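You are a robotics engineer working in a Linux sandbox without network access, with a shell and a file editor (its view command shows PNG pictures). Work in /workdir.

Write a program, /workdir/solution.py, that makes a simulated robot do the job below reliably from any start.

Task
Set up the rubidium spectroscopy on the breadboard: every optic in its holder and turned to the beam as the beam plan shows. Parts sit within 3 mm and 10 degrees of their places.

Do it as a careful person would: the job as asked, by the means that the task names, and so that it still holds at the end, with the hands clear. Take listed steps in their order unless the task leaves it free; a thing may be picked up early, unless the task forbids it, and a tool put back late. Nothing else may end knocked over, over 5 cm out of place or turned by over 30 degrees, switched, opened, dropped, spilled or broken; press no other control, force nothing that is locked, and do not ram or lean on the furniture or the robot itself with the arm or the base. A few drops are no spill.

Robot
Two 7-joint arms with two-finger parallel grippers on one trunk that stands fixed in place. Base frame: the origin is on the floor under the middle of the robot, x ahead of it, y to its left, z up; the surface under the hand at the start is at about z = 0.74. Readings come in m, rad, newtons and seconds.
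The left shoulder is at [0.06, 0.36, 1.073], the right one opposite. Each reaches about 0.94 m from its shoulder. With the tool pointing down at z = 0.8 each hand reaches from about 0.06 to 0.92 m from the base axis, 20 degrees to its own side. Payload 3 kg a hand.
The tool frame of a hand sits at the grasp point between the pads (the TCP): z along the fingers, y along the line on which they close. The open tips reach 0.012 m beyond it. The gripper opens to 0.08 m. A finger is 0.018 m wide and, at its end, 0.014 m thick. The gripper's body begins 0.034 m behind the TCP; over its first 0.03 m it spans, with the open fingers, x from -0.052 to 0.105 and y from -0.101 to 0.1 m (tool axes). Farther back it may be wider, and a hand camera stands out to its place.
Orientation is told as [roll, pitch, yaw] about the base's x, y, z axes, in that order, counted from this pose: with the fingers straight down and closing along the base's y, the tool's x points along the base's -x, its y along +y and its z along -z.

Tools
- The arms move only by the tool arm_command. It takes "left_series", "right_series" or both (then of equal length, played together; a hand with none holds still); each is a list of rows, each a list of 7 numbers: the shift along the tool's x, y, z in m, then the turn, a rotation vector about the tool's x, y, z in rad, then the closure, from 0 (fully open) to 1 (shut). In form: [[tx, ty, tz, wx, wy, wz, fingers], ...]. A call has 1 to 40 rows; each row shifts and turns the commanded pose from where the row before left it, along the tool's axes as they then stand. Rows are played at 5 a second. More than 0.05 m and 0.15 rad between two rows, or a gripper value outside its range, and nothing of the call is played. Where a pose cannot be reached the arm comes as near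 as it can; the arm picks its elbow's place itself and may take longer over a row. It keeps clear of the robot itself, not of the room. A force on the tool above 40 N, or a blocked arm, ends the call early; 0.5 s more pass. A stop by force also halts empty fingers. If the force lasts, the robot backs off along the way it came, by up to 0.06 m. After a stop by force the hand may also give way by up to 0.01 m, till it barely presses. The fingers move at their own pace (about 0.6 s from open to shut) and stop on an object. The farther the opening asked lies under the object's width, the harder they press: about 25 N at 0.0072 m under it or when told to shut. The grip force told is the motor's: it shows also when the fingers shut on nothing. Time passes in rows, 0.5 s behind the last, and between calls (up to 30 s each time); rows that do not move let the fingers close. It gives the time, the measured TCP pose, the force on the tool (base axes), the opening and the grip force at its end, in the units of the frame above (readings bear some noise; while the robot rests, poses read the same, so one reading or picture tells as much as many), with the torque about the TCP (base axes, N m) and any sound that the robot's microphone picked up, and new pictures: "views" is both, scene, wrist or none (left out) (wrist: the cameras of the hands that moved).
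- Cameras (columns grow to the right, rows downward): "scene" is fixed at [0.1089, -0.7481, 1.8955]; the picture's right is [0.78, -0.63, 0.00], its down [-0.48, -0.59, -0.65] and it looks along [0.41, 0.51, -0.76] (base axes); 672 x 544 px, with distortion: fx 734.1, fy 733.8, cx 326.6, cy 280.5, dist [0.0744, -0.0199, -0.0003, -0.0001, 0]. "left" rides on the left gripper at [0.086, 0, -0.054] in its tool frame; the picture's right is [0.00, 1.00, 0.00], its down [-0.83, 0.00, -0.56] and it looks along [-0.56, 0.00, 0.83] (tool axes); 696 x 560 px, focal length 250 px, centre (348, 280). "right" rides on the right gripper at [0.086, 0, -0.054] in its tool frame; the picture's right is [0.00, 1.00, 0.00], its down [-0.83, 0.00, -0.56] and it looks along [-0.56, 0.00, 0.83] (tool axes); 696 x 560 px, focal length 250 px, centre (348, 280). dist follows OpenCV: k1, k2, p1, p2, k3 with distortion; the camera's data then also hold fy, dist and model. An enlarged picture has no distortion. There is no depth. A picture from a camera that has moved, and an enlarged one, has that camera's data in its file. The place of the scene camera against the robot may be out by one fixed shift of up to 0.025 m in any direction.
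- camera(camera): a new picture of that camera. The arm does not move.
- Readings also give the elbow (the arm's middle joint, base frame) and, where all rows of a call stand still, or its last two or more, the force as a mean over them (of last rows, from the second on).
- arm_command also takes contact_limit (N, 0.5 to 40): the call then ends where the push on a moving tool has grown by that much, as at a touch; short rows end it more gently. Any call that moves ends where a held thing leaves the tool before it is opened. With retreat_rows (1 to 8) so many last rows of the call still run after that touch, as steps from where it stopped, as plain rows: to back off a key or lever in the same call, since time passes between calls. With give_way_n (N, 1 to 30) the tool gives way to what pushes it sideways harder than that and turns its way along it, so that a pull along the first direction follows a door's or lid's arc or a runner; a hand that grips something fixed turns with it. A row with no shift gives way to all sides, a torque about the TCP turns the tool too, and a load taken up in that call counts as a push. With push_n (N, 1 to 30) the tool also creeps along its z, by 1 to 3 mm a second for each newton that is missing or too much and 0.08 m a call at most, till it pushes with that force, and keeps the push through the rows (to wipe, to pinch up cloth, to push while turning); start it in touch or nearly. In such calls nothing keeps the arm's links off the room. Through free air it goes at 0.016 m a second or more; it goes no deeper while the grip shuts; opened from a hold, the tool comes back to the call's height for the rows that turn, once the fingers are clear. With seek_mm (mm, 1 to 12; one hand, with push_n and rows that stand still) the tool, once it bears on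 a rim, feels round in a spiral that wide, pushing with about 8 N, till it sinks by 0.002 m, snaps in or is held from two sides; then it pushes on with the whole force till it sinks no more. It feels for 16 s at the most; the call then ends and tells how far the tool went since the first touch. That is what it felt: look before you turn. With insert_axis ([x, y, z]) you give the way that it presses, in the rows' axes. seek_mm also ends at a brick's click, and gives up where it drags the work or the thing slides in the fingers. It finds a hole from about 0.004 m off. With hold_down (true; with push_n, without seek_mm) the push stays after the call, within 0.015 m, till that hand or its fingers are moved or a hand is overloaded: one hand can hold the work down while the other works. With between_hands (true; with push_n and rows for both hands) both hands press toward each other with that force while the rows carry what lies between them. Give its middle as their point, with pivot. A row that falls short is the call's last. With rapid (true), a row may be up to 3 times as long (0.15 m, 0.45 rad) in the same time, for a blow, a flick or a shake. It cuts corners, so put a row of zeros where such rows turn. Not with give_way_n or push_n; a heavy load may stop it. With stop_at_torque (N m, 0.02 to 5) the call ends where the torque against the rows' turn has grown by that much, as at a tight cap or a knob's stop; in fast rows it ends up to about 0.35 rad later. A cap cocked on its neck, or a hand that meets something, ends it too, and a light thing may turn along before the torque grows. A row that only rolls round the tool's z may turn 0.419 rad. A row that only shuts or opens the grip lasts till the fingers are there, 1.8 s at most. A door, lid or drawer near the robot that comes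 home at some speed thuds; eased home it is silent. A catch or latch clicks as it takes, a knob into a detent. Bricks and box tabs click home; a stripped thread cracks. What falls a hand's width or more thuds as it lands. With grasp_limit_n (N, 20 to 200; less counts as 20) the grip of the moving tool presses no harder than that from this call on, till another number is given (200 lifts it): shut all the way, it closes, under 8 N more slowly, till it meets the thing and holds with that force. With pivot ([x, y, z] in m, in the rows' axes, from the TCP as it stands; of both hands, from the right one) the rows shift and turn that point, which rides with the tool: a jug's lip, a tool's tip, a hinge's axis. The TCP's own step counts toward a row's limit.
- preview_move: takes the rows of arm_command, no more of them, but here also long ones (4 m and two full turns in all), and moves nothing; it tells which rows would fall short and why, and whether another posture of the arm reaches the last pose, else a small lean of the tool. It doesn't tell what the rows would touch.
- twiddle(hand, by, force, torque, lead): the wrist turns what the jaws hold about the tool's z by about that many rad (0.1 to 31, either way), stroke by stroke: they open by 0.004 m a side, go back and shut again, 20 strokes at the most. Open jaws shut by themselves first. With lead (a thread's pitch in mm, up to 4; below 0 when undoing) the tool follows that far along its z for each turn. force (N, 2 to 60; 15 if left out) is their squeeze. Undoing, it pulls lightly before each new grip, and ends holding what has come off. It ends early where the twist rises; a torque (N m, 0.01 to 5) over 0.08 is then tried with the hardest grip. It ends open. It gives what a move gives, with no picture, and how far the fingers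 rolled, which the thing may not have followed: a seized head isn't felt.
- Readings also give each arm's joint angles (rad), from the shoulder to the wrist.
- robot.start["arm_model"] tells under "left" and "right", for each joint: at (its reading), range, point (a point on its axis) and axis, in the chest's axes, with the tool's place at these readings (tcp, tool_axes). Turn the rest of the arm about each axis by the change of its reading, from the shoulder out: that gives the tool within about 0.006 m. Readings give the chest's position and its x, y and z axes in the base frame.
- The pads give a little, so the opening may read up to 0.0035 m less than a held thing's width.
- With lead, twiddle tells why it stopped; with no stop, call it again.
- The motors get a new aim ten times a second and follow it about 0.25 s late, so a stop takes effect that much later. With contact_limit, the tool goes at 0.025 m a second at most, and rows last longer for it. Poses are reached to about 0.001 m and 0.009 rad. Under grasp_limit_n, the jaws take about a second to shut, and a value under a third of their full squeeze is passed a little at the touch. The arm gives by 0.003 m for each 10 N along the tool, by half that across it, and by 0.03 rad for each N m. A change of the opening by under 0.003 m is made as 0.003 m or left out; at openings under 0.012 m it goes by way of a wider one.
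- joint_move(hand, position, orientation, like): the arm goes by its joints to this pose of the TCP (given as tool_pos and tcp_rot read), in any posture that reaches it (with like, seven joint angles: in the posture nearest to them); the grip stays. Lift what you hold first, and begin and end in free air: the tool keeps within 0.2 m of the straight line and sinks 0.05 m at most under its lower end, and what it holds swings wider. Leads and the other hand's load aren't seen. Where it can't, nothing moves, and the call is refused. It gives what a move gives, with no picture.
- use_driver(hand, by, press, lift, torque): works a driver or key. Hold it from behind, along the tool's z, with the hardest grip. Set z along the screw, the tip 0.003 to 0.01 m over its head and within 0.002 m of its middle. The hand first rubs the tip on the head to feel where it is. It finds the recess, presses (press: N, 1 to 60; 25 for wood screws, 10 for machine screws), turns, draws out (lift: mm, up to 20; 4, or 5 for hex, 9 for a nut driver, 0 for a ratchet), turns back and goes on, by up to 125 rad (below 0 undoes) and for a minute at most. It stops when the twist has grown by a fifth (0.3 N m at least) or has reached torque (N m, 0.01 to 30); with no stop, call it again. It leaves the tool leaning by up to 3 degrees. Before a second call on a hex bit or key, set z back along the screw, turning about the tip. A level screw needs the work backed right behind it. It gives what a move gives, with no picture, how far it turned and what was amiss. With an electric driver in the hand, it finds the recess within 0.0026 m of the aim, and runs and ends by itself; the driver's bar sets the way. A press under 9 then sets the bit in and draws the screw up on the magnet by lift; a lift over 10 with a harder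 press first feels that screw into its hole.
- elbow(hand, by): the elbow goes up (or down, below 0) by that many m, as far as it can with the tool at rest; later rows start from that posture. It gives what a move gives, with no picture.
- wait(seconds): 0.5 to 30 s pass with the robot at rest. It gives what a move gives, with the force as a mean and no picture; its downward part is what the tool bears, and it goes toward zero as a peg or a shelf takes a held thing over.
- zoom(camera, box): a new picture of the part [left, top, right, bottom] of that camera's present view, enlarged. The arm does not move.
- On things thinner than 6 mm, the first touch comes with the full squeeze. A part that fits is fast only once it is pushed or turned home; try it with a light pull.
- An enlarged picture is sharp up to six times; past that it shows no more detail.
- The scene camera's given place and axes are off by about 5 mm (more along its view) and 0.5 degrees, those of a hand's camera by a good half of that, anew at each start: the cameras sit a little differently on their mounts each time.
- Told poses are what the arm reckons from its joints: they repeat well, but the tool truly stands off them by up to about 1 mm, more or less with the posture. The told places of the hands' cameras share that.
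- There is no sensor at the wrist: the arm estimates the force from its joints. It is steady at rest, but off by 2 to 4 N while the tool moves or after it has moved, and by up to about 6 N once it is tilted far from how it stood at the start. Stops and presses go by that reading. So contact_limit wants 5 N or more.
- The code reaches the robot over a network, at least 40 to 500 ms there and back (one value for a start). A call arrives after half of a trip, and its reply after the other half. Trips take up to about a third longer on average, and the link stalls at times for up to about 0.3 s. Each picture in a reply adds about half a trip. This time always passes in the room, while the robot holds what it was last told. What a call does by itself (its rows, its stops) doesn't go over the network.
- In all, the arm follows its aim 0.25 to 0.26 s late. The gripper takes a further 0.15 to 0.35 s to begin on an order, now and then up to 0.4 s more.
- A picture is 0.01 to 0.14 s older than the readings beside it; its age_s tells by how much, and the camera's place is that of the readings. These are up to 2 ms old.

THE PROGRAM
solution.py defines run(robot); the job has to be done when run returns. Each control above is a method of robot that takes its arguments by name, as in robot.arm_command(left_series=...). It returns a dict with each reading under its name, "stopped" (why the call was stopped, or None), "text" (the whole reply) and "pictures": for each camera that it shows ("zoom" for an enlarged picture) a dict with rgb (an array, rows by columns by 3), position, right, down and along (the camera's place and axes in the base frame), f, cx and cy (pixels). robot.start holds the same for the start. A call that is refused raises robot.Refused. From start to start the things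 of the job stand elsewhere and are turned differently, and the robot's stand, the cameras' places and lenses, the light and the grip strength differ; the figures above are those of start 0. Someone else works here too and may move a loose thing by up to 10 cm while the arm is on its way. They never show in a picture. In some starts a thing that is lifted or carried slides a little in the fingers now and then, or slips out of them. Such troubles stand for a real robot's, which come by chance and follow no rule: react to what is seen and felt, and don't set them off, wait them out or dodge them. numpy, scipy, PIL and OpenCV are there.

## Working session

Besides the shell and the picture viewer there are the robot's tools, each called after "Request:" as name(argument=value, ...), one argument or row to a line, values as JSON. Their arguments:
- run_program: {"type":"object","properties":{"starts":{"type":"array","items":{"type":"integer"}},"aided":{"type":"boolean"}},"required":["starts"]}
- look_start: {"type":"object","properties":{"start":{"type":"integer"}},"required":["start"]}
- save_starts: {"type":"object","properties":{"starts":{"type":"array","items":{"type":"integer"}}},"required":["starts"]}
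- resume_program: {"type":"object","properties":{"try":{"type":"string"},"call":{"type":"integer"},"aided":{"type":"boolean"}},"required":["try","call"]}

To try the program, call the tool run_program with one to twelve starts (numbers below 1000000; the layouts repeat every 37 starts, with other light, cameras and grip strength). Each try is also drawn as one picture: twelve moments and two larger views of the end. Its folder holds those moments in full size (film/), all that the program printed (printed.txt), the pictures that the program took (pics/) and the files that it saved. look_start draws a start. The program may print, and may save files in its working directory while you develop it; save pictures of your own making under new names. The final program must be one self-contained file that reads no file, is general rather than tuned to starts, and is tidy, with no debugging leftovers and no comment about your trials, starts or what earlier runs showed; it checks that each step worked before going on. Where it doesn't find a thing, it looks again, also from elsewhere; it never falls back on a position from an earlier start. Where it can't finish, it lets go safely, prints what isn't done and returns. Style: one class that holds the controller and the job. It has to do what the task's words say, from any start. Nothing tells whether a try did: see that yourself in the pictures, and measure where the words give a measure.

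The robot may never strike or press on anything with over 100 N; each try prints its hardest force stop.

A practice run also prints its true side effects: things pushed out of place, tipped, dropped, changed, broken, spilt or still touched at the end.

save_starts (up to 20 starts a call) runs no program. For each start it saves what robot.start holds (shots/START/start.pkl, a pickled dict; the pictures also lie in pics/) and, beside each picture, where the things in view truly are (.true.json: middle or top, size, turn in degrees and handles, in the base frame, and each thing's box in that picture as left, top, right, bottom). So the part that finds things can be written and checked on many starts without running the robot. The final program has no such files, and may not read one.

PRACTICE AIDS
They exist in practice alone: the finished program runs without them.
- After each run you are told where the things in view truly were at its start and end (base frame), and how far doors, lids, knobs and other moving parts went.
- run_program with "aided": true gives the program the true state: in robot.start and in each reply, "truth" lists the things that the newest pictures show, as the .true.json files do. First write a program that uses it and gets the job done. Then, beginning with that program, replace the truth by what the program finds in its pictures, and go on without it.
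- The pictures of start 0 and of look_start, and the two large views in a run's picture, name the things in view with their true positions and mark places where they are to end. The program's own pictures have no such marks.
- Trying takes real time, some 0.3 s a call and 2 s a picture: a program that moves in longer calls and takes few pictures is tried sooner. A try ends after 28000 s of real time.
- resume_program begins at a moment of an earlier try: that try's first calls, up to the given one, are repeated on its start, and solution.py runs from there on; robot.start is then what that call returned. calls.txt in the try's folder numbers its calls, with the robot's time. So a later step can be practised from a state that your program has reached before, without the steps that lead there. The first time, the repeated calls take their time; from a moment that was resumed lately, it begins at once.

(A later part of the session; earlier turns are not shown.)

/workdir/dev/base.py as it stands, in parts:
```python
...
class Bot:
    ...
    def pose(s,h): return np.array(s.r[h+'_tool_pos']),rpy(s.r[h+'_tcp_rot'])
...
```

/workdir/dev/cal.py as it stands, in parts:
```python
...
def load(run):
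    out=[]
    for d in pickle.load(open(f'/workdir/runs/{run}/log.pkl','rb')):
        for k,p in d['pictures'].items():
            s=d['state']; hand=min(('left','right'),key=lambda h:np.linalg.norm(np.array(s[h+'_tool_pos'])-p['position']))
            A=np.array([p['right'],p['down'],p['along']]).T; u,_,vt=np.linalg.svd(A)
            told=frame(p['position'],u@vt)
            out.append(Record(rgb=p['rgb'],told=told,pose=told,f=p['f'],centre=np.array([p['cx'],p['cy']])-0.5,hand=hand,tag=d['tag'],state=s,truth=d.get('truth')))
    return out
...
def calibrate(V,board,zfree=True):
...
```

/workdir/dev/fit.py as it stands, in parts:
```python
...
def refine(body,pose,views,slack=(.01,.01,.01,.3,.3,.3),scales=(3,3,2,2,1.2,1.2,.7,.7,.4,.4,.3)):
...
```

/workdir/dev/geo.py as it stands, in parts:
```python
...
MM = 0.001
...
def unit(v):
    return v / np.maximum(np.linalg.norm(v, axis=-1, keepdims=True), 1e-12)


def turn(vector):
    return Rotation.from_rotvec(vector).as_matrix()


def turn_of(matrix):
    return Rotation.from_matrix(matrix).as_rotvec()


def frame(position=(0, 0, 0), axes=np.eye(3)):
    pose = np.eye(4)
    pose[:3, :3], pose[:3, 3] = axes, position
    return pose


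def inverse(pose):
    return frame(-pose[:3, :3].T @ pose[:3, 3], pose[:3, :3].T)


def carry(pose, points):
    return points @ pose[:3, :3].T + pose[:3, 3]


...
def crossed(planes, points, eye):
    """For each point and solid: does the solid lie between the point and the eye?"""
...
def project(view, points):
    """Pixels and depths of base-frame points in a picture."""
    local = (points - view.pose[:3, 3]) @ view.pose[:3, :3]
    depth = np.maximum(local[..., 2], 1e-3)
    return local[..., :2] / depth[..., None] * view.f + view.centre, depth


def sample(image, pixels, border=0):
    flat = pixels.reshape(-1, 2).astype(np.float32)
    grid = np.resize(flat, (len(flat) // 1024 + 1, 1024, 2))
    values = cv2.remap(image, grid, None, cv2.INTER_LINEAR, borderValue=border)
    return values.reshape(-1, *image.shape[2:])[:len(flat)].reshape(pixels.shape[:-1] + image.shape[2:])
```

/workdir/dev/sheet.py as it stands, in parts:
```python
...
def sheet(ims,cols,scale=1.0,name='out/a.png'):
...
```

```bash
cd /workdir && for i in 0 1 2 3 4 5 6 7 8 9 10 11; do grep -E "^board|STOP" runs/007_start$i/printed.txt | cut -c1-200; done; python - <<'E'
import pickle,numpy as np
L=pickle.load(open('runs/007_start3/log.pkl','rb'))
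for t in L[0]['truth']: print(t)
print([k for k in L[3].keys()])
E
```

```text
board (np.float32(60.77789), np.float64(0.6340000000000003), np.float64(-0.03799999999999959), np.float64(0.0)) [[0.599, 0.276, 0.755], [0.628, -0.372, 0.755]]
board (np.float32(54.01888), np.float64(0.5880000000000003), np.float64(-0.08799999999999963), np.float64(0.0)) [[0.554, 0.233, 0.755], [0.556, -0.444, 0.755]]
board (np.float32(42.11859), np.float64(0.5860000000000003), np.float64(-0.03999999999999959), np.float64(0.0)) [[0.575, 0.282, 0.755], [0.557, -0.363, 0.755]]
board (np.float32(30.751215), np.float64(0.6860000000000004), np.float64(-0.09199999999999964), np.float64(0.017453292519943295)) [[0.645, 0.225, 0.755], [0.692, -0.454, 0.755]]
board (np.float32(50.156136), np.float64(0.6860000000000004), np.float64(0.10600000000000054), np.float64(0.0)) [[0.722, -0.24, 0.755], [0.688, 0.432, 0.755]]
board (np.float32(52.327133), np.float64(0.7380000000000004), np.float64(0.056000000000000494), np.float64(0.0)) [[0.755, -0.268, 0.755], [0.725, 0.382, 0.755]]
board (np.float32(35.235622), np.float64(0.5900000000000003), np.float64(0.11000000000000054), np.float64(0.0)) [[0.579, 0.445, 0.755], [0.552, -0.202, 0.755]]
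board (np.float32(51.51098), np.float64(0.6380000000000003), np.float64(0.0620000000000005), np.float64(0.0)) [[0.606, 0.367, 0.755], [0.655, -0.305, 0.755]]
board (np.float32(58.742054), np.float64(0.6900000000000004), np.float64(-0.03999999999999959), np.float64(0.0)) [[0.684, 0.314, 0.755]]
board (np.float32(62.257626), np.float64(0.5860000000000003), np.float64(-0.043999999999999595), np.float64(0.0)) [[0.575, 0.282, 0.755], [0.622, -0.367, 0.755]]
board (np.float32(40.388874), np.float64(0.6340000000000003), np.float64(-0.03599999999999959), np.float64(0.0)) [[0.679, -0.338, 0.755], [0.631, 0.33, 0.755]]
board (np.float32(30.024347), np.float64(0.6880000000000004), np.float64(0.07400000000000051), np.float64(0.017453292519943295)) [[0.7, -0.247, 0.755], [0.67, 0.371, 0.755]]
{'name': 'rubidium vapour cell', 'centre': [0.653, -0.298, 0.765], 'size': [0.07, 0.025, 0.025], 'yaw': 100.0, 'tilt': 15, 'foot_top_z': [0.75, 0.781]}
{'name': 'blue waveplate', 'centre': [0.575, 0.321, 0.778], 'size': [0.038, 0.013, 0.076], 'yaw': -5.0, 'tilt': 0, 'foot_top_z': [0.74, 0.816]}
{'name': 'mirror mount', 'centre': [0.707, -0.025, 0.791], 'size': [0.038, 0.034, 0.076], 'yaw': 88.0, 'tilt': 0, 'foot_top_z': [0.753, 0.829]}
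{'name': 'orange photodiode', 'centre': [0.725, 0.2, 0.767], 'size': [0.032, 0.033, 0.09], 'yaw': -17.0, 'tilt': 90, 'foot_top_z': [0.751, 0.784]}
{'name': 'white iris', 'centre': [0.777, 0.144, 0.778], 'size': [0.038, 0.013, 0.076], 'yaw': -69.0, 'tilt': 0, 'foot_top_z': [0.74, 0.816]}
{'name': 'mirror mount', 'centre': [0.787, 0.202, 0.789], 'size': [0.038, 0.034, 0.076], 'yaw': -22.0, 'tilt': 0, 'foot_top_z': [0.751, 0.827]}
{'name': 'purple filter holder', 'centre': [0.759, 0.034, 0.79], 'size': [0.036, 0.013, 0.074], 'yaw': 148.0, 'tilt': 0, 'foot_top_z': [0.753, 0.827]}
{'name': 'splitter cube', 'centre': [0.846, 0.058, 0.773], 'size': [0.034, 0.034, 0.067], 'yaw': -152.0, 'tilt': 0, 'foot_top_z': [0.74, 0.807]}
{'name': 'green lens holder', 'centre': [0.675, -0.096, 0.791], 'size': [0.038, 0.013, 0.076], 'yaw': -68.0, 'tilt': 0, 'foot_top_z': [0.753, 0.829]}
{'name': 'mirror mount', 'centre': [0.704, -0.162, 0.791], 'size': [0.038, 0.034, 0.076], 'yaw': 66.0, 'tilt': 0, 'foot_top_z': [0.753, 0.829]}
{'name': 'red beam collimator', 'centre': [0.603, -0.168, 0.789], 'size': [0.03, 0.046, 0.072], 'yaw': 60.0, 'tilt': 0, 'foot_top_z': [0.753, 0.825]}
{'name': 'yellow waveplate', 'centre': [0.577, -0.529, 0.789], 'size': [0.038, 0.013, 0.076], 'yaw': -109.0, 'tilt': 0, 'foot_top_z': [0.751, 0.827]}
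{'name': 'mirror mount', 'centre': [0.834, -0.203, 0.778], 'size': [0.038, 0.034, 0.076], 'yaw': 23.0, 'tilt': 0, 'foot_top_z': [0.74, 0.816]}
{'name': 'beam dump', 'centre': [0.759, -0.165, 0.787], 'size': [0.022, 0.028, 0.068], 'yaw': 7.0, 'tilt': 0, 'foot_top_z': [0.753, 0.821]}
{'name': 'post stand', 'centre': [0.645, 0.225, 0.755], 'size': [0.132, 0.29, 0.031], 'yaw': -91.0, 'tilt': 0, 'foot_top_z': [0.74, 0.771]}
{'name': 'post stand', 'centre': [0.692, -0.454, 0.755], 'size': [0.132, 0.29, 0.031], 'yaw': -74.0, 'tilt': 0, 'foot_top_z': [0.74, 0.771]}
['stopped', 'text', 'taken', 'truth', 'tag', 'state', 'pictures']
```

```bash
cd /workdir && sed -i "s/        for k,p in d\['pictures'\].items():/        for k,p in d['pictures'].items():\n            if p['rgb'].ndim<3: p['rgb']=cv2.imdecode(p['rgb'],1)/" dev/cal.py && python - <<'E'
import sys; sys.path.insert(0,'dev')
from cal import *; from sheet import *
V=load('007_start3')
print(len(V))
sheet([v.rgb[:400] for v in V[:12]],3,0.9)
E
```

```text
14
```

View /workdir/out/a.png

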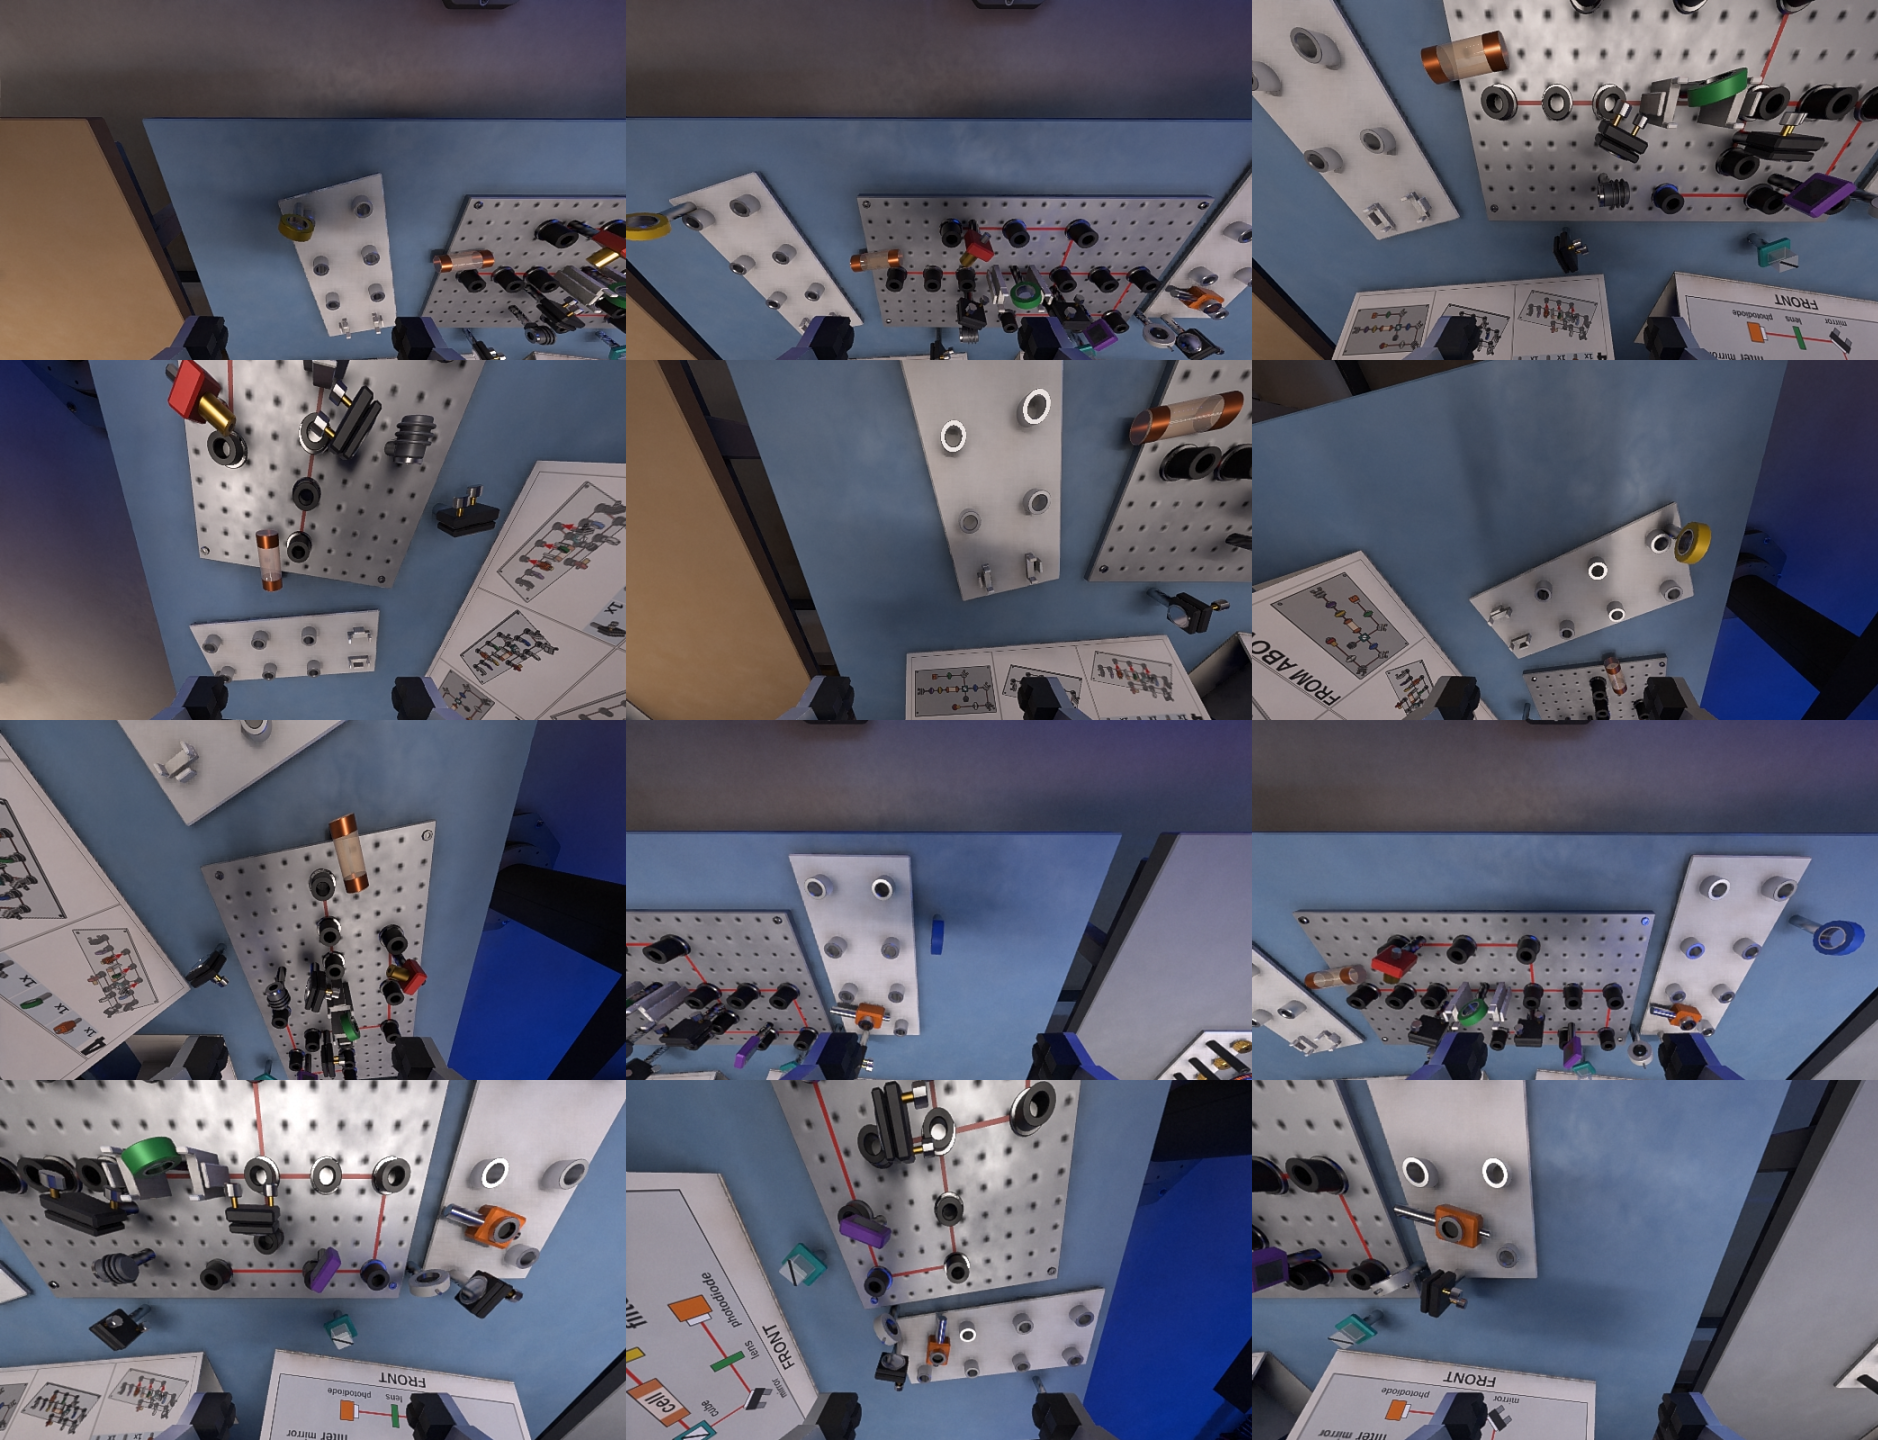

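```bash
cd /workdir && python - <<'E'
import sys; sys.path.insert(0,'dev')
from cal import *; from sheet import *
ims=[]
for s in (0,1,2,4,5,6,7,8,9,10,11):
    V=load(f'007_start{s}')
    ims.append(V[3].rgb[:400])
sheet(ims,3,0.9)
E
```

```text
(no output)
```

View /workdir/out/a.png

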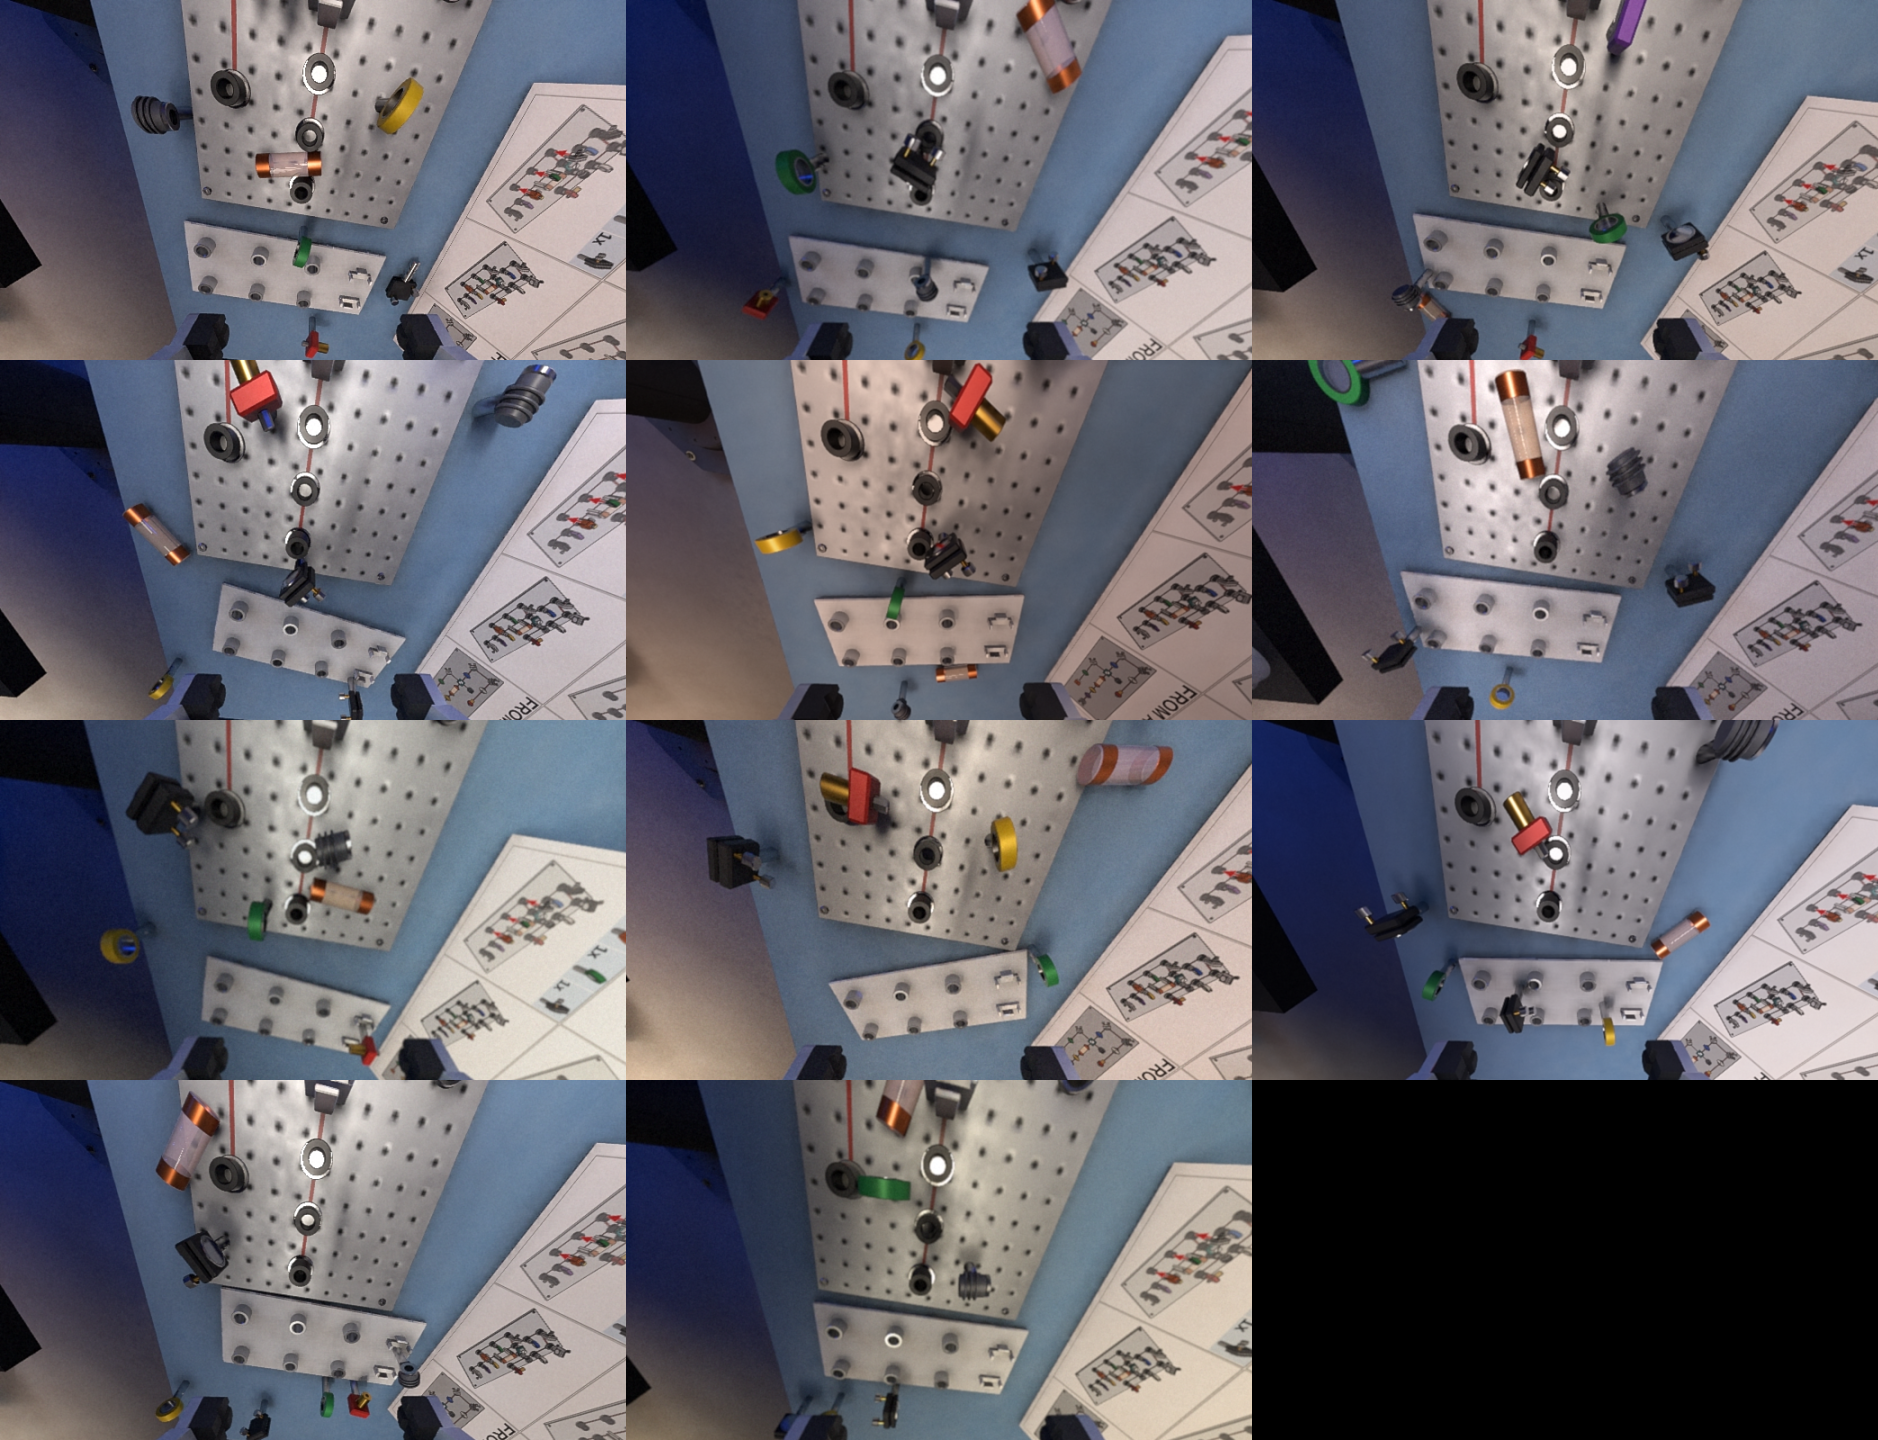

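```bash
cd /workdir && cat > dev/gt.py <<'E'
import sys,time; sys.path.insert(0,'/workdir/dev')
from cal import *; from fit import *; from models import *
def truth_pose(t):
    k=NAMES[t['name']]; b=SHAPES[k]
    R=turn(Z*np.radians(t['yaw']))
    return k,frame(np.array(t['centre'])-R@b.centre,R)
if __name__=='__main__':
  for s in range(12):
    V=load(f'007_start{s}'); L=pickle.load(open(f'runs/007_start{s}/log.pkl','rb'))[0]
    bx,by,a=L['board']; t0=time.time()
    B,F=calibrate(V,frame([bx,by,0.753],turn(Z*a)),zfree=False)
    e=[]
    for v,d in F:
        px,dep=project(v,carry(B,d[:,:3])); r=(px-d[:,3:])*dep[:,None]/v.f/MM; e.append(np.abs(np.median(r,0)).max())
    T={}
    for tr in [L['truth']]+[v.truth for v in V]:
        for t in tr: T[(t['name'],tuple(np.round(t['centre'],2)))]=t
    print(s,'views',len(F),'dots',sum(len(d) for v,d in F),'worst view offset',np.round(max(e),2),'t',round(time.time()-t0,1),'things',len(T),[ (t['name'],t['tilt']) for t in T.values() if t['tilt']>2 or t['name'] not in NAMES and t['name']!='post stand'])
    for v in V: v.truth=None
    pickle.dump((V,B,list(T.values())),open(f'out/s{s}.pkl','wb'))
E
python dev/gt.py
```

```text
left [-0.3  1.6 -2.9  2.6 -0.   2.2] right [ 0.8  1.  -1.4 -1.3 -2.2 -3. ] board [ 0.6351 -0.0394  0.753 ] [ 0.      0.     -0.0007]
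0 views 12 dots 474 worst view offset 0.52 t 1.1 things 18 [('mirror mount', 90), ('spectroscopy leaflet', 0), ('beam plan', 0)]
left [-2.2  0.7 -2.6  3.2  1.5 -1.2] right [ 1.2 -1.7  0.3  1.4 -0.2  0.3] board [ 0.5856 -0.0899  0.753 ] [0.     0.     0.0002]
1 views 12 dots 462 worst view offset 0.22 t 1.2 things 18 [('spectroscopy leaflet', 0), ('beam plan', 0)]
left [ 2.1 -1.1 -3.3 -1.9 -0.1  1.8] right [-0.1  1.2  3.   5.5  0.1 -4.1] board [ 0.5849 -0.0389  0.753 ] [0.     0.     0.0022]
2 views 12 dots 468 worst view offset 0.54 t 1.2 things 18 [('spectroscopy leaflet', 0), ('beam plan', 0)]
left [-4.5  1.7 -0.  -4.   3.  -2.6] right [ 1.6 -0.1 -4.4  3.3 -0.7 -3.6] board [ 0.6843 -0.0903  0.753 ] [0.    0.    0.001]
3 views 12 dots 474 worst view offset 0.42 t 1.2 things 18 [('rubidium vapour cell', 15), ('orange photodiode', 90), ('spectroscopy leaflet', 0), ('beam plan', 0)]
left [-2.8  0.7 -5.6  5.5 -2.9 -8.4] right [ 2.5  0.7 -2.6  0.2  1.6 -2. ] board [0.6846 0.1105 0.753 ] [ 0.      0.     -0.0002]
4 views 12 dots 480 worst view offset 0.53 t 1.4 things 18 [('spectroscopy leaflet', 0), ('beam plan', 0)]
left [ 2.  -3.2  6.5 -0.4  1.3 -2.4] right [ 3.2 -1.1  3.9  0.2  6.7  1. ] board [0.7347 0.0602 0.753 ] [ 0.      0.     -0.0004]
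5 views 12 dots 459 worst view offset 0.49 t 1.2 things 18 [('rubidium vapour cell', 15), ('spectroscopy leaflet', 0), ('beam plan', 0)]
left [ 1.3 -1.2 -2.1  3.9 -1.7  1.4] right [ 1.5 -2.3  4.8 -3.2 -4.1  1.7] board [0.5856 0.1101 0.753 ] [ 0.      0.     -0.0019]
6 views 12 dots 518 worst view offset 0.41 t 1.2 things 18 [('orange photodiode', 90), ('green lens holder', 91), ('spectroscopy leaflet', 0), ('beam plan', 0)]
left [ 0.4 -0.1 -0.2  1.  -0.2  6.1] right [ 0.5  0.3 -0.2  1.2 -2.4 -7.8] board [0.6353 0.0599 0.753 ] [ 0.      0.     -0.0008]
7 views 12 dots 448 worst view offset 0.48 t 1.2 things 18 [('purple filter holder', 91), ('spectroscopy leaflet', 0), ('beam plan', 0)]
left [ 4.   1.9 -2.7 12.   0.8 -2.1] right [ 2.8 -3.2  2.4 -0.9  1.  -9.4] board [ 0.6854 -0.0388  0.753 ] [0.     0.     0.0002]
8 views 12 dots 472 worst view offset 0.61 t 1.3 things 18 [('rubidium vapour cell', 18), ('blue waveplate', 91), ('spectroscopy leaflet', 0), ('beam plan', 0)]
left [ 2.8  0.2  1.7 -2.3  1.1  8.9] right [ 2.7 -2.2 -2.9 -2.1 -0.1  4.3] board [ 0.5848 -0.0397  0.753 ] [ 0.      0.     -0.0009]
9 views 12 dots 524 worst view offset 0.4 t 1.1 things 18 [('rubidium vapour cell', 3), ('spectroscopy leaflet', 0), ('beam plan', 0)]
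left [-0.9  1.4 -6.5  1.6 -3.5  1.6] right [-1.  -0.8 -2.7 -3.3  2.7  2.6] board [ 0.6348 -0.0395  0.753 ] [0.     0.     0.0009]
10 views 12 dots 458 worst view offset 0.38 t 1.1 things 18 [('rubidium vapour cell', 16), ('spectroscopy leaflet', 0), ('beam plan', 0)]
left [-1.   9.9  1.  -0.1  4.1  2.3] right [10.5 -0.5 13.1  7.7  6.5 -3.8] board [0.6872 0.0721 0.753 ] [ 0.      0.     -0.0005]
11 views 6 dots 255 worst view offset 0.25 t 1.1 things 18 [('spectroscopy leaflet', 0), ('beam plan', 0)]
```

```bash
cd /workdir && cat > dev/gt2.py <<'E'
import sys,time; sys.path.insert(0,'/workdir/dev')
from gt import *; from sheet import *
s=11
V=load(f'007_start{s}')
B,F=calibrate(V,frame([0.685,0.06,0.753]),zfree=False)
_,_,T=pickle.load(open(f'out/s{s}.pkl','rb'))
for v in V: v.truth=None
pickle.dump((V,B,T),open(f'out/s{s}.pkl','wb'))
def good(v,p):
    px,d=project(v,p); return (px>25).all() and px[0]<671 and px[1]<335 and d<0.45
S={}
for s in range(12):
    V,B,T=pickle.load(open(f'out/s{s}.pkl','rb')); E=[]
    for t in T:
        if t['name'] not in NAMES or t['tilt']>1: continue
        k,P=truth_pose(t); b=SHAPES[k]
        W=sorted([v for v in V if good(v,carry(P,b.centre))],key=lambda v:np.linalg.norm(v.pose[:3,3]-P[:3,3]))[:6]
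        Q=refine(b,P,W,slack=(.003,.003,.001,.01,.01,.1),scales=(1.5,1.5,1,1,.7,.7,.5))
        D=inverse(P)@Q
        E.append((k[:4],len(W),*(1e3*(carry(Q,b.centre)-carry(P,b.centre))).round(1).tolist(),round(np.degrees(turn_of(D[:3,:3])[2]))))
        for v in W:
            eye=carry(inverse(Q),v.pose[:3,3]); sk=b.skin
            ok=((sk[:,3:]*unit(eye-sk[:,:3])).sum(1)>0.35)
            h=crossed(b.planes,sk[:,:3],eye)&b.opaque[:,None]; h[b.skin_owner,np.arange(len(sk))]=False; ok&=~h.any(0)
            c=sample(v.rgb,project(v,carry(Q,sk[ok,:3]))[0])
            for o in set(b.skin_owner[ok]):
                S.setdefault((s,v.hand,b.solids[o].tone if b.solids[o].tone!='inset' else 'inset '+k),[]).append(c[b.skin_owner[ok]==o])
    for v in V:
        px,d=project(v,carry(B,DOTS+[.0125,.0125,0])); ok=(px>5).all(1)&(px<[690,340]).all(1)
        S.setdefault((s,v.hand,'board'),[]).append(sample(v.rgb,px[ok]) if ok.any() else np.zeros((0,3)))
        g=np.array([[x,y,0] for x in np.arange(-.2,.16,.01) for y in np.arange(-.6,.6,.01) if abs(y)>.47 or x<-.16])*1.0+[0,0,-.013]
        px,d=project(v,carry(B,g)); ok=(px>5).all(1)&(px<[690,340]).all(1)
        S.setdefault((s,v.hand,'table'),[]).append(sample(v.rgb,px[ok]) if ok.any() else np.zeros((0,3)))
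        for t in T:
            if t['name']=='post stand':
                g=np.array([[x,y,0] for x in np.arange(-.05,.05,.01) for y in np.arange(-.13,.13,.01)])@turn(Z*np.radians(t['yaw'])).T+[*t['centre'][:2],.751]
                px,d=project(v,g); ok=(px>5).all(1)&(px<[690,340]).all(1)
                S.setdefault((s,v.hand,'stand'),[]).append(sample(v.rgb,px[ok]) if ok.any() else np.zeros((0,3)))
    E=np.array([e[1:] for e in E]); print(s,'views min',E[:,0].min(),'mean err',E[:,1:4].mean(0).round(1),'max',abs(E[:,1:]).max(0))
S={k:np.concatenate(v) for k,v in S.items()}
pickle.dump(S,open('out/tones.pkl','wb'))
for s in range(12):
    for h in('left','right'): print(s,h[0],*[np.median(S[s,h,t],0).astype(int) for t in('table','board','stand')],end=' | ')
    print()
E
python dev/gt2.py
```

```text
left [-0.8 -0.9 -5.9 -0.7  3.5  2.6] right [-2.2 -2.1 11.9  7.7  6.5 -4.1] board [0.6852 0.0596 0.753 ] [ 0.      0.     -0.0003]
0 views min 2.0 mean err [0.2 0.5 0.3] max [0.9 1.6 0.9 2. ]
1 views min 3.0 mean err [ 0.7 -0.4  0.3] max [1.8 1.7 1.3 2. ]
2 views min 2.0 mean err [-0.1  0.8  0.2] max [1.1 2.6 1.  3. ]
3 views min 3.0 mean err [-0.4 -0.7  0.3] max [1.4 1.8 1.6 2. ]
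4 views min 2.0 mean err [-0.2  0.4  0.3] max [1.6 1.4 1.4 2. ]
5 views min 2.0 mean err [-0.5  0.   0.3] max [1.2 0.6 1.8 1. ]
6 views min 3.0 mean err [0.9 0.1 0.4] max [2.5 1.  2.7 1. ]
7 views min 3.0 mean err [0.3 0.1 0.4] max [1.2 1.5 2.4 1. ]
8 views min 3.0 mean err [0.4 1.1 0.4] max [1.2 1.9 2.5 2. ]
9 views min 2.0 mean err [0.1 0.3 0.2] max [1.2 0.9 0.8 2. ]
10 views min 2.0 mean err [-0.1  0.3  0.5] max [1.4 1.4 3.8 3. ]
11 views min 2.0 mean err [ 0.3 -0.6  0.3] max [0.8 1.9 2.  2. ]
0 l [100 121 162] [139 133 138] [186 179 186] | 0 r [ 87 101 125] [134 125 128] [171 160 158] | 
1 l [ 71  83 120] [103  96 102] [139 130 142] | 1 r [ 73  83 106] [114 108 115] [133 125 130] | 
2 l [ 87 104 143] [124 117 119] [168 161 164] | 2 r [ 80  90 110] [125 117 119] [161 150 147] | 
3 l [ 89 107 142] [116 110 116] [154 146 156] | 3 r [ 78  91 114] [106  98 102] [154 144 145] | 
4 l [ 87 104 149] [119 113 121] [169 162 171] | 4 r [ 83  99 125] [122 118 126] [156 151 154] | 
5 l [120 139 170] [136 125 127] [213 199 198] | 5 r [ 99 107 120] [122 103 101] [172 149 138] | 
6 l [107 126 162] [130 121 128] [182 172 180] | 6 r [ 96 110 135] [139 128 132] [189 177 178] | 
7 l [ 61  79 115] [ 95  96 100] [118 124 135] | 7 r [ 66  80 104] [135 130 132] [157 154 150] | 
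8 l [ 91 109 139] [129 119 115] [178 170 164] | 8 r [ 85  97 114] [142 131 125] [179 165 154] | 
9 l [ 64  82 123] [110 108 118] [144 145 157] | 9 r [ 71  84 109] [125 119 128] [149 142 147] | 
10 l [ 79  95 128] [122 115 118] [154 148 154] | 10 r [ 76  91 115] [122 116 121] [163 157 154] | 
11 l [ 67  89 124] [105 105 104] [134 137 141] | 11 r [73 83 93] [108 102  98] [147 139 128] | 
```

```bash
cd /workdir && cat > dev/t1.py <<'E'
import pickle,numpy as np,cv2
S=pickle.load(open('out/tones.pkl','rb'))
tones=['red','orange','copper','brass','yellow','green','teal','blue','purple','black','grey','silver','inset iris','table','board','stand','glass','steel']
im=np.full((1200,1800,3),255,np.uint8)
for n,t in enumerate(tones):
    C=[];M=[]
    for (s,h,k),c in S.items():
        if k!=t: continue
        w=np.median(S[s,h,'board'],0); c=c/w; C.append(c); M.append(np.median(c,0))
    c=np.concatenate(C); l=np.log(c+0.1); f=np.c_[l.mean(1),l[:,0]-l[:,1],l[:,2]-l[:,1]]
    print(t,len(c),'rgb',np.median(c,0).round(2),'L',np.percentile(f[:,0],[10,50,90]).round(2),'r-g',np.percentile(f[:,1],[10,50,90]).round(2),'b-g',np.percentile(f[:,2],[10,50,90]).round(2))
    x0,y0=(n%6)*300,(n//6)*400
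    for i in np.random.permutation(len(c))[:3000]:
        col=tuple(int(x) for x in np.clip(c[i]*130,0,255)[::-1])
        cv2.circle(im,(int(x0+150+f[i,1]*100),int(y0+150-f[i,2]*100)),1,col,-1)
        cv2.circle(im,(int(x0+200+f[i,0]*100),int(y0+340-f[i,2]*60)),1,col,-1)
    cv2.line(im,(x0,y0+150),(x0+300,y0+150),(0,0,0));cv2.line(im,(x0+150,y0),(x0+150,y0+300),(0,0,0));cv2.rectangle(im,(x0,y0),(x0+300,y0+400),(0,0,0));cv2.putText(im,t,(x0+5,y0+20),0,.6,(0,0,0))
cv2.imwrite('out/a.png',im)
E
python dev/t1.py
```

```text
red 5200 rgb [0.63 0.23 0.23] L [-1.39 -0.83 -0.23] r-g [0.38 0.87 1.1 ] b-g [-0.12 -0.02  0.17]
orange 5042 rgb [0.77 0.43 0.22] L [-0.98 -0.62 -0.15] r-g [0.38 0.53 0.62] b-g [-0.8  -0.51 -0.18]
copper 4821 rgb [0.71 0.5  0.41] L [-1.05 -0.48  0.11] r-g [0.08 0.29 0.58] b-g [-0.53 -0.19  0.01]
brass 3610 rgb [0.6  0.47 0.27] L [-1.24 -0.64  0.16] r-g [0.01 0.17 0.3 ] b-g [-0.74 -0.41 -0.07]
yellow 4142 rgb [0.79 0.69 0.27] L [-0.85 -0.44 -0.02] r-g [-0.01  0.14  0.18] b-g [-1.26 -0.8   0.  ]
green 5234 rgb [0.29 0.57 0.38] L [-1.12 -0.69 -0.25] r-g [-0.86 -0.64 -0.1 ] b-g [-0.58 -0.39  0.09]
teal 7925 rgb [0.41 0.8  0.85] L [-0.74 -0.27  0.19] r-g [-1.   -0.54 -0.11] b-g [-0.02  0.04  0.15]
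blue 4685 rgb [0.29 0.45 0.93] L [-0.94 -0.5  -0.04] r-g [-0.54 -0.35 -0.06] b-g [0.19 0.62 0.8 ]
purple 4890 rgb [0.41 0.31 0.66] L [-1.12 -0.63 -0.07] r-g [-0.03  0.33  0.47] b-g [0.15 0.64 0.85]
black 30633 rgb [0.22 0.23 0.26] L [-1.61 -1.1  -0.52] r-g [-0.12 -0.01  0.05] b-g [-0.02  0.08  0.24]
grey 4940 rgb [0.4  0.41 0.45] L [-1.16 -0.66 -0.22] r-g [-0.07 -0.02  0.02] b-g [-0.02  0.05  0.17]
silver 4998 rgb [0.78 0.83 0.93] L [-0.76 -0.06  0.39] r-g [-0.12 -0.03  0.01] b-g [-0.04  0.06  0.22]
inset iris 1196 rgb [0.28 0.3  0.38] L [-1.51 -0.87 -0.28] r-g [-0.16 -0.03  0.03] b-g [0.01 0.12 0.39]
table 53235 rgb [0.69 0.87 1.08] L [-0.39 -0.03  0.18] r-g [-0.24 -0.21 -0.17] b-g [0.12 0.19 0.3 ]
board 13897 rgb [1. 1. 1.] L [-0.98  0.09  0.37] r-g [-0.04 -0.01  0.08] b-g [-0.05 -0.01  0.11]
stand 36007 rgb [1.31 1.33 1.3 ] L [-0.13  0.35  0.54] r-g [-0.03 -0.01  0.01] b-g [-0.05 -0.02  0.06]
glass 9955 rgb [0.93 0.9  0.88] L [-0.39 -0.01  0.33] r-g [-0.34 -0.04  0.13] b-g [-0.17  0.    0.13]
steel 33190 rgb [0.42 0.47 0.56] L [-1.19 -0.55 -0.01] r-g [-0.25 -0.04  0.05] b-g [-0.02  0.12  0.32]
```

View /workdir/out/a.png

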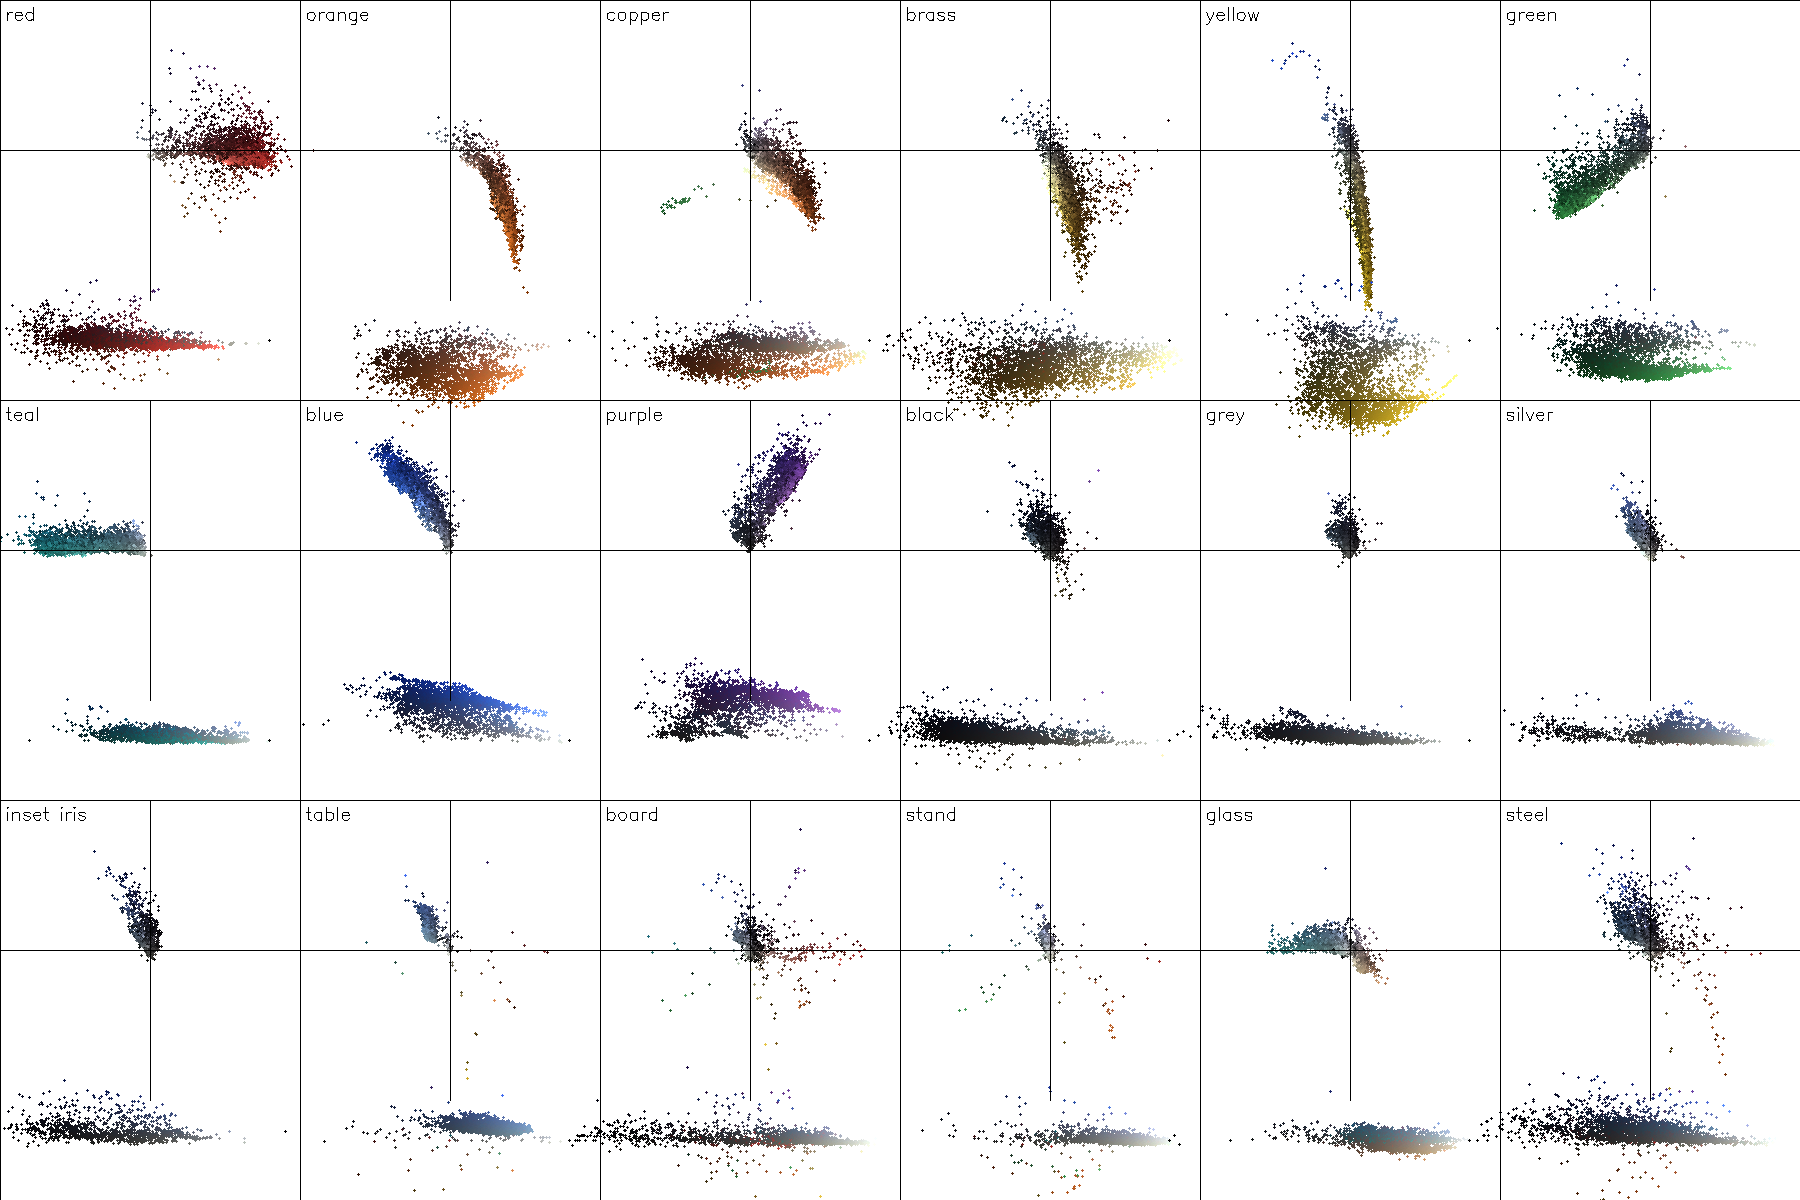

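```bash
cd /workdir && cat > dev/t2.py <<'E'
import sys; sys.path.insert(0,'/workdir/dev')
from gt import *; from sheet import *
ims=[]
for s in (0,1,5,7,8,11):
    V,B,T=pickle.load(open(f'out/s{s}.pkl','rb'))
    xs=np.arange(-.45,.55,.004); ys=np.arange(-.95,.95,.004)
    G=np.stack([*np.meshgrid(xs+B[0,3],ys+B[1,3],indexing='ij'),np.full((len(xs),len(ys)),0.74)],-1)
    A=[];lv=[]
    for v in V:
        px,d=project(v,G); c=sample(v.rgb.astype(np.float32),px,(np.nan,)*3); c[(px[...,1]>345)|(d<0.05)]=np.nan; A.append(c)
        q=c[(xs>-.19)&(xs<-.14)][:,abs(ys)<.5]; lv.append(int(np.nanmedian(q[...,1])) if np.isfinite(q).any() else -1)
    print(s,lv,[(t['name'][:4],np.round(np.array(t['centre'])-B[:3,3],3)[:2].tolist(),t['yaw']) for t in T if t['name'] not in NAMES])
    M=np.nan_to_num(np.nanmedian(A,0)); ims.append(np.uint8(M[::-1,::-1]))
sheet(ims,3,1.3)
E
python dev/t2.py 2>/dev/null
```

```text
0 [100, 91, -1, 95, -1, 102, 98, 118, 112, -1, 108, -1, 111, 108] [('post', [-0.036, 0.315], -95.0), ('post', [-0.007, -0.333], -92.0), ('spec', [0.314, -0.255], -87.0), ('beam', [0.364, 0.233], -81.0)]
1 [68, 68, -1, 69, -1, 70, 70, 66, 65, -1, 62, -1, 62, 60] [('post', [-0.032, 0.323], -95.0), ('post', [-0.03, -0.354], -91.0), ('spec', [0.337, -0.219], -92.0), ('beam', [0.361, 0.23], -86.0)]
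5 [98, 111, -1, 109, -1, 111, 120, 121, 136, -1, 131, -1, 144, 133] [('post', [0.02, -0.328], -79.0), ('post', [-0.01, 0.322], -90.0), ('spec', [0.354, -0.196], -90.0), ('beam', [0.31, 0.251], -91.0)]
7 [62, 75, -1, 65, -1, 66, 74, 64, 59, -1, 61, -1, 67, 54] [('post', [-0.029, 0.307], -92.0), ('post', [0.02, -0.365], -98.0), ('spec', [0.297, -0.286], -92.0), ('beam', [0.372, 0.213], -91.0)]
8 [83, 100, -1, 96, -1, 95, 101, 113, 86, -1, 106, -1, 94, 98] [('post', [-0.001, 0.353], -95.0), ('post', [0.038, -0.336], -68.0), ('spec', [0.351, -0.216], -95.0), ('beam', [0.328, 0.251], -91.0)]
11 [59, 50, -1, 55, -1, 53, 47, 60, 59, -1, 60, -1, 71, 51] [('post', [0.015, -0.307], -89.0), ('post', [-0.015, 0.311], -90.0), ('spec', [0.322, -0.243], -88.0), ('beam', [0.341, 0.234], -92.0)]
```

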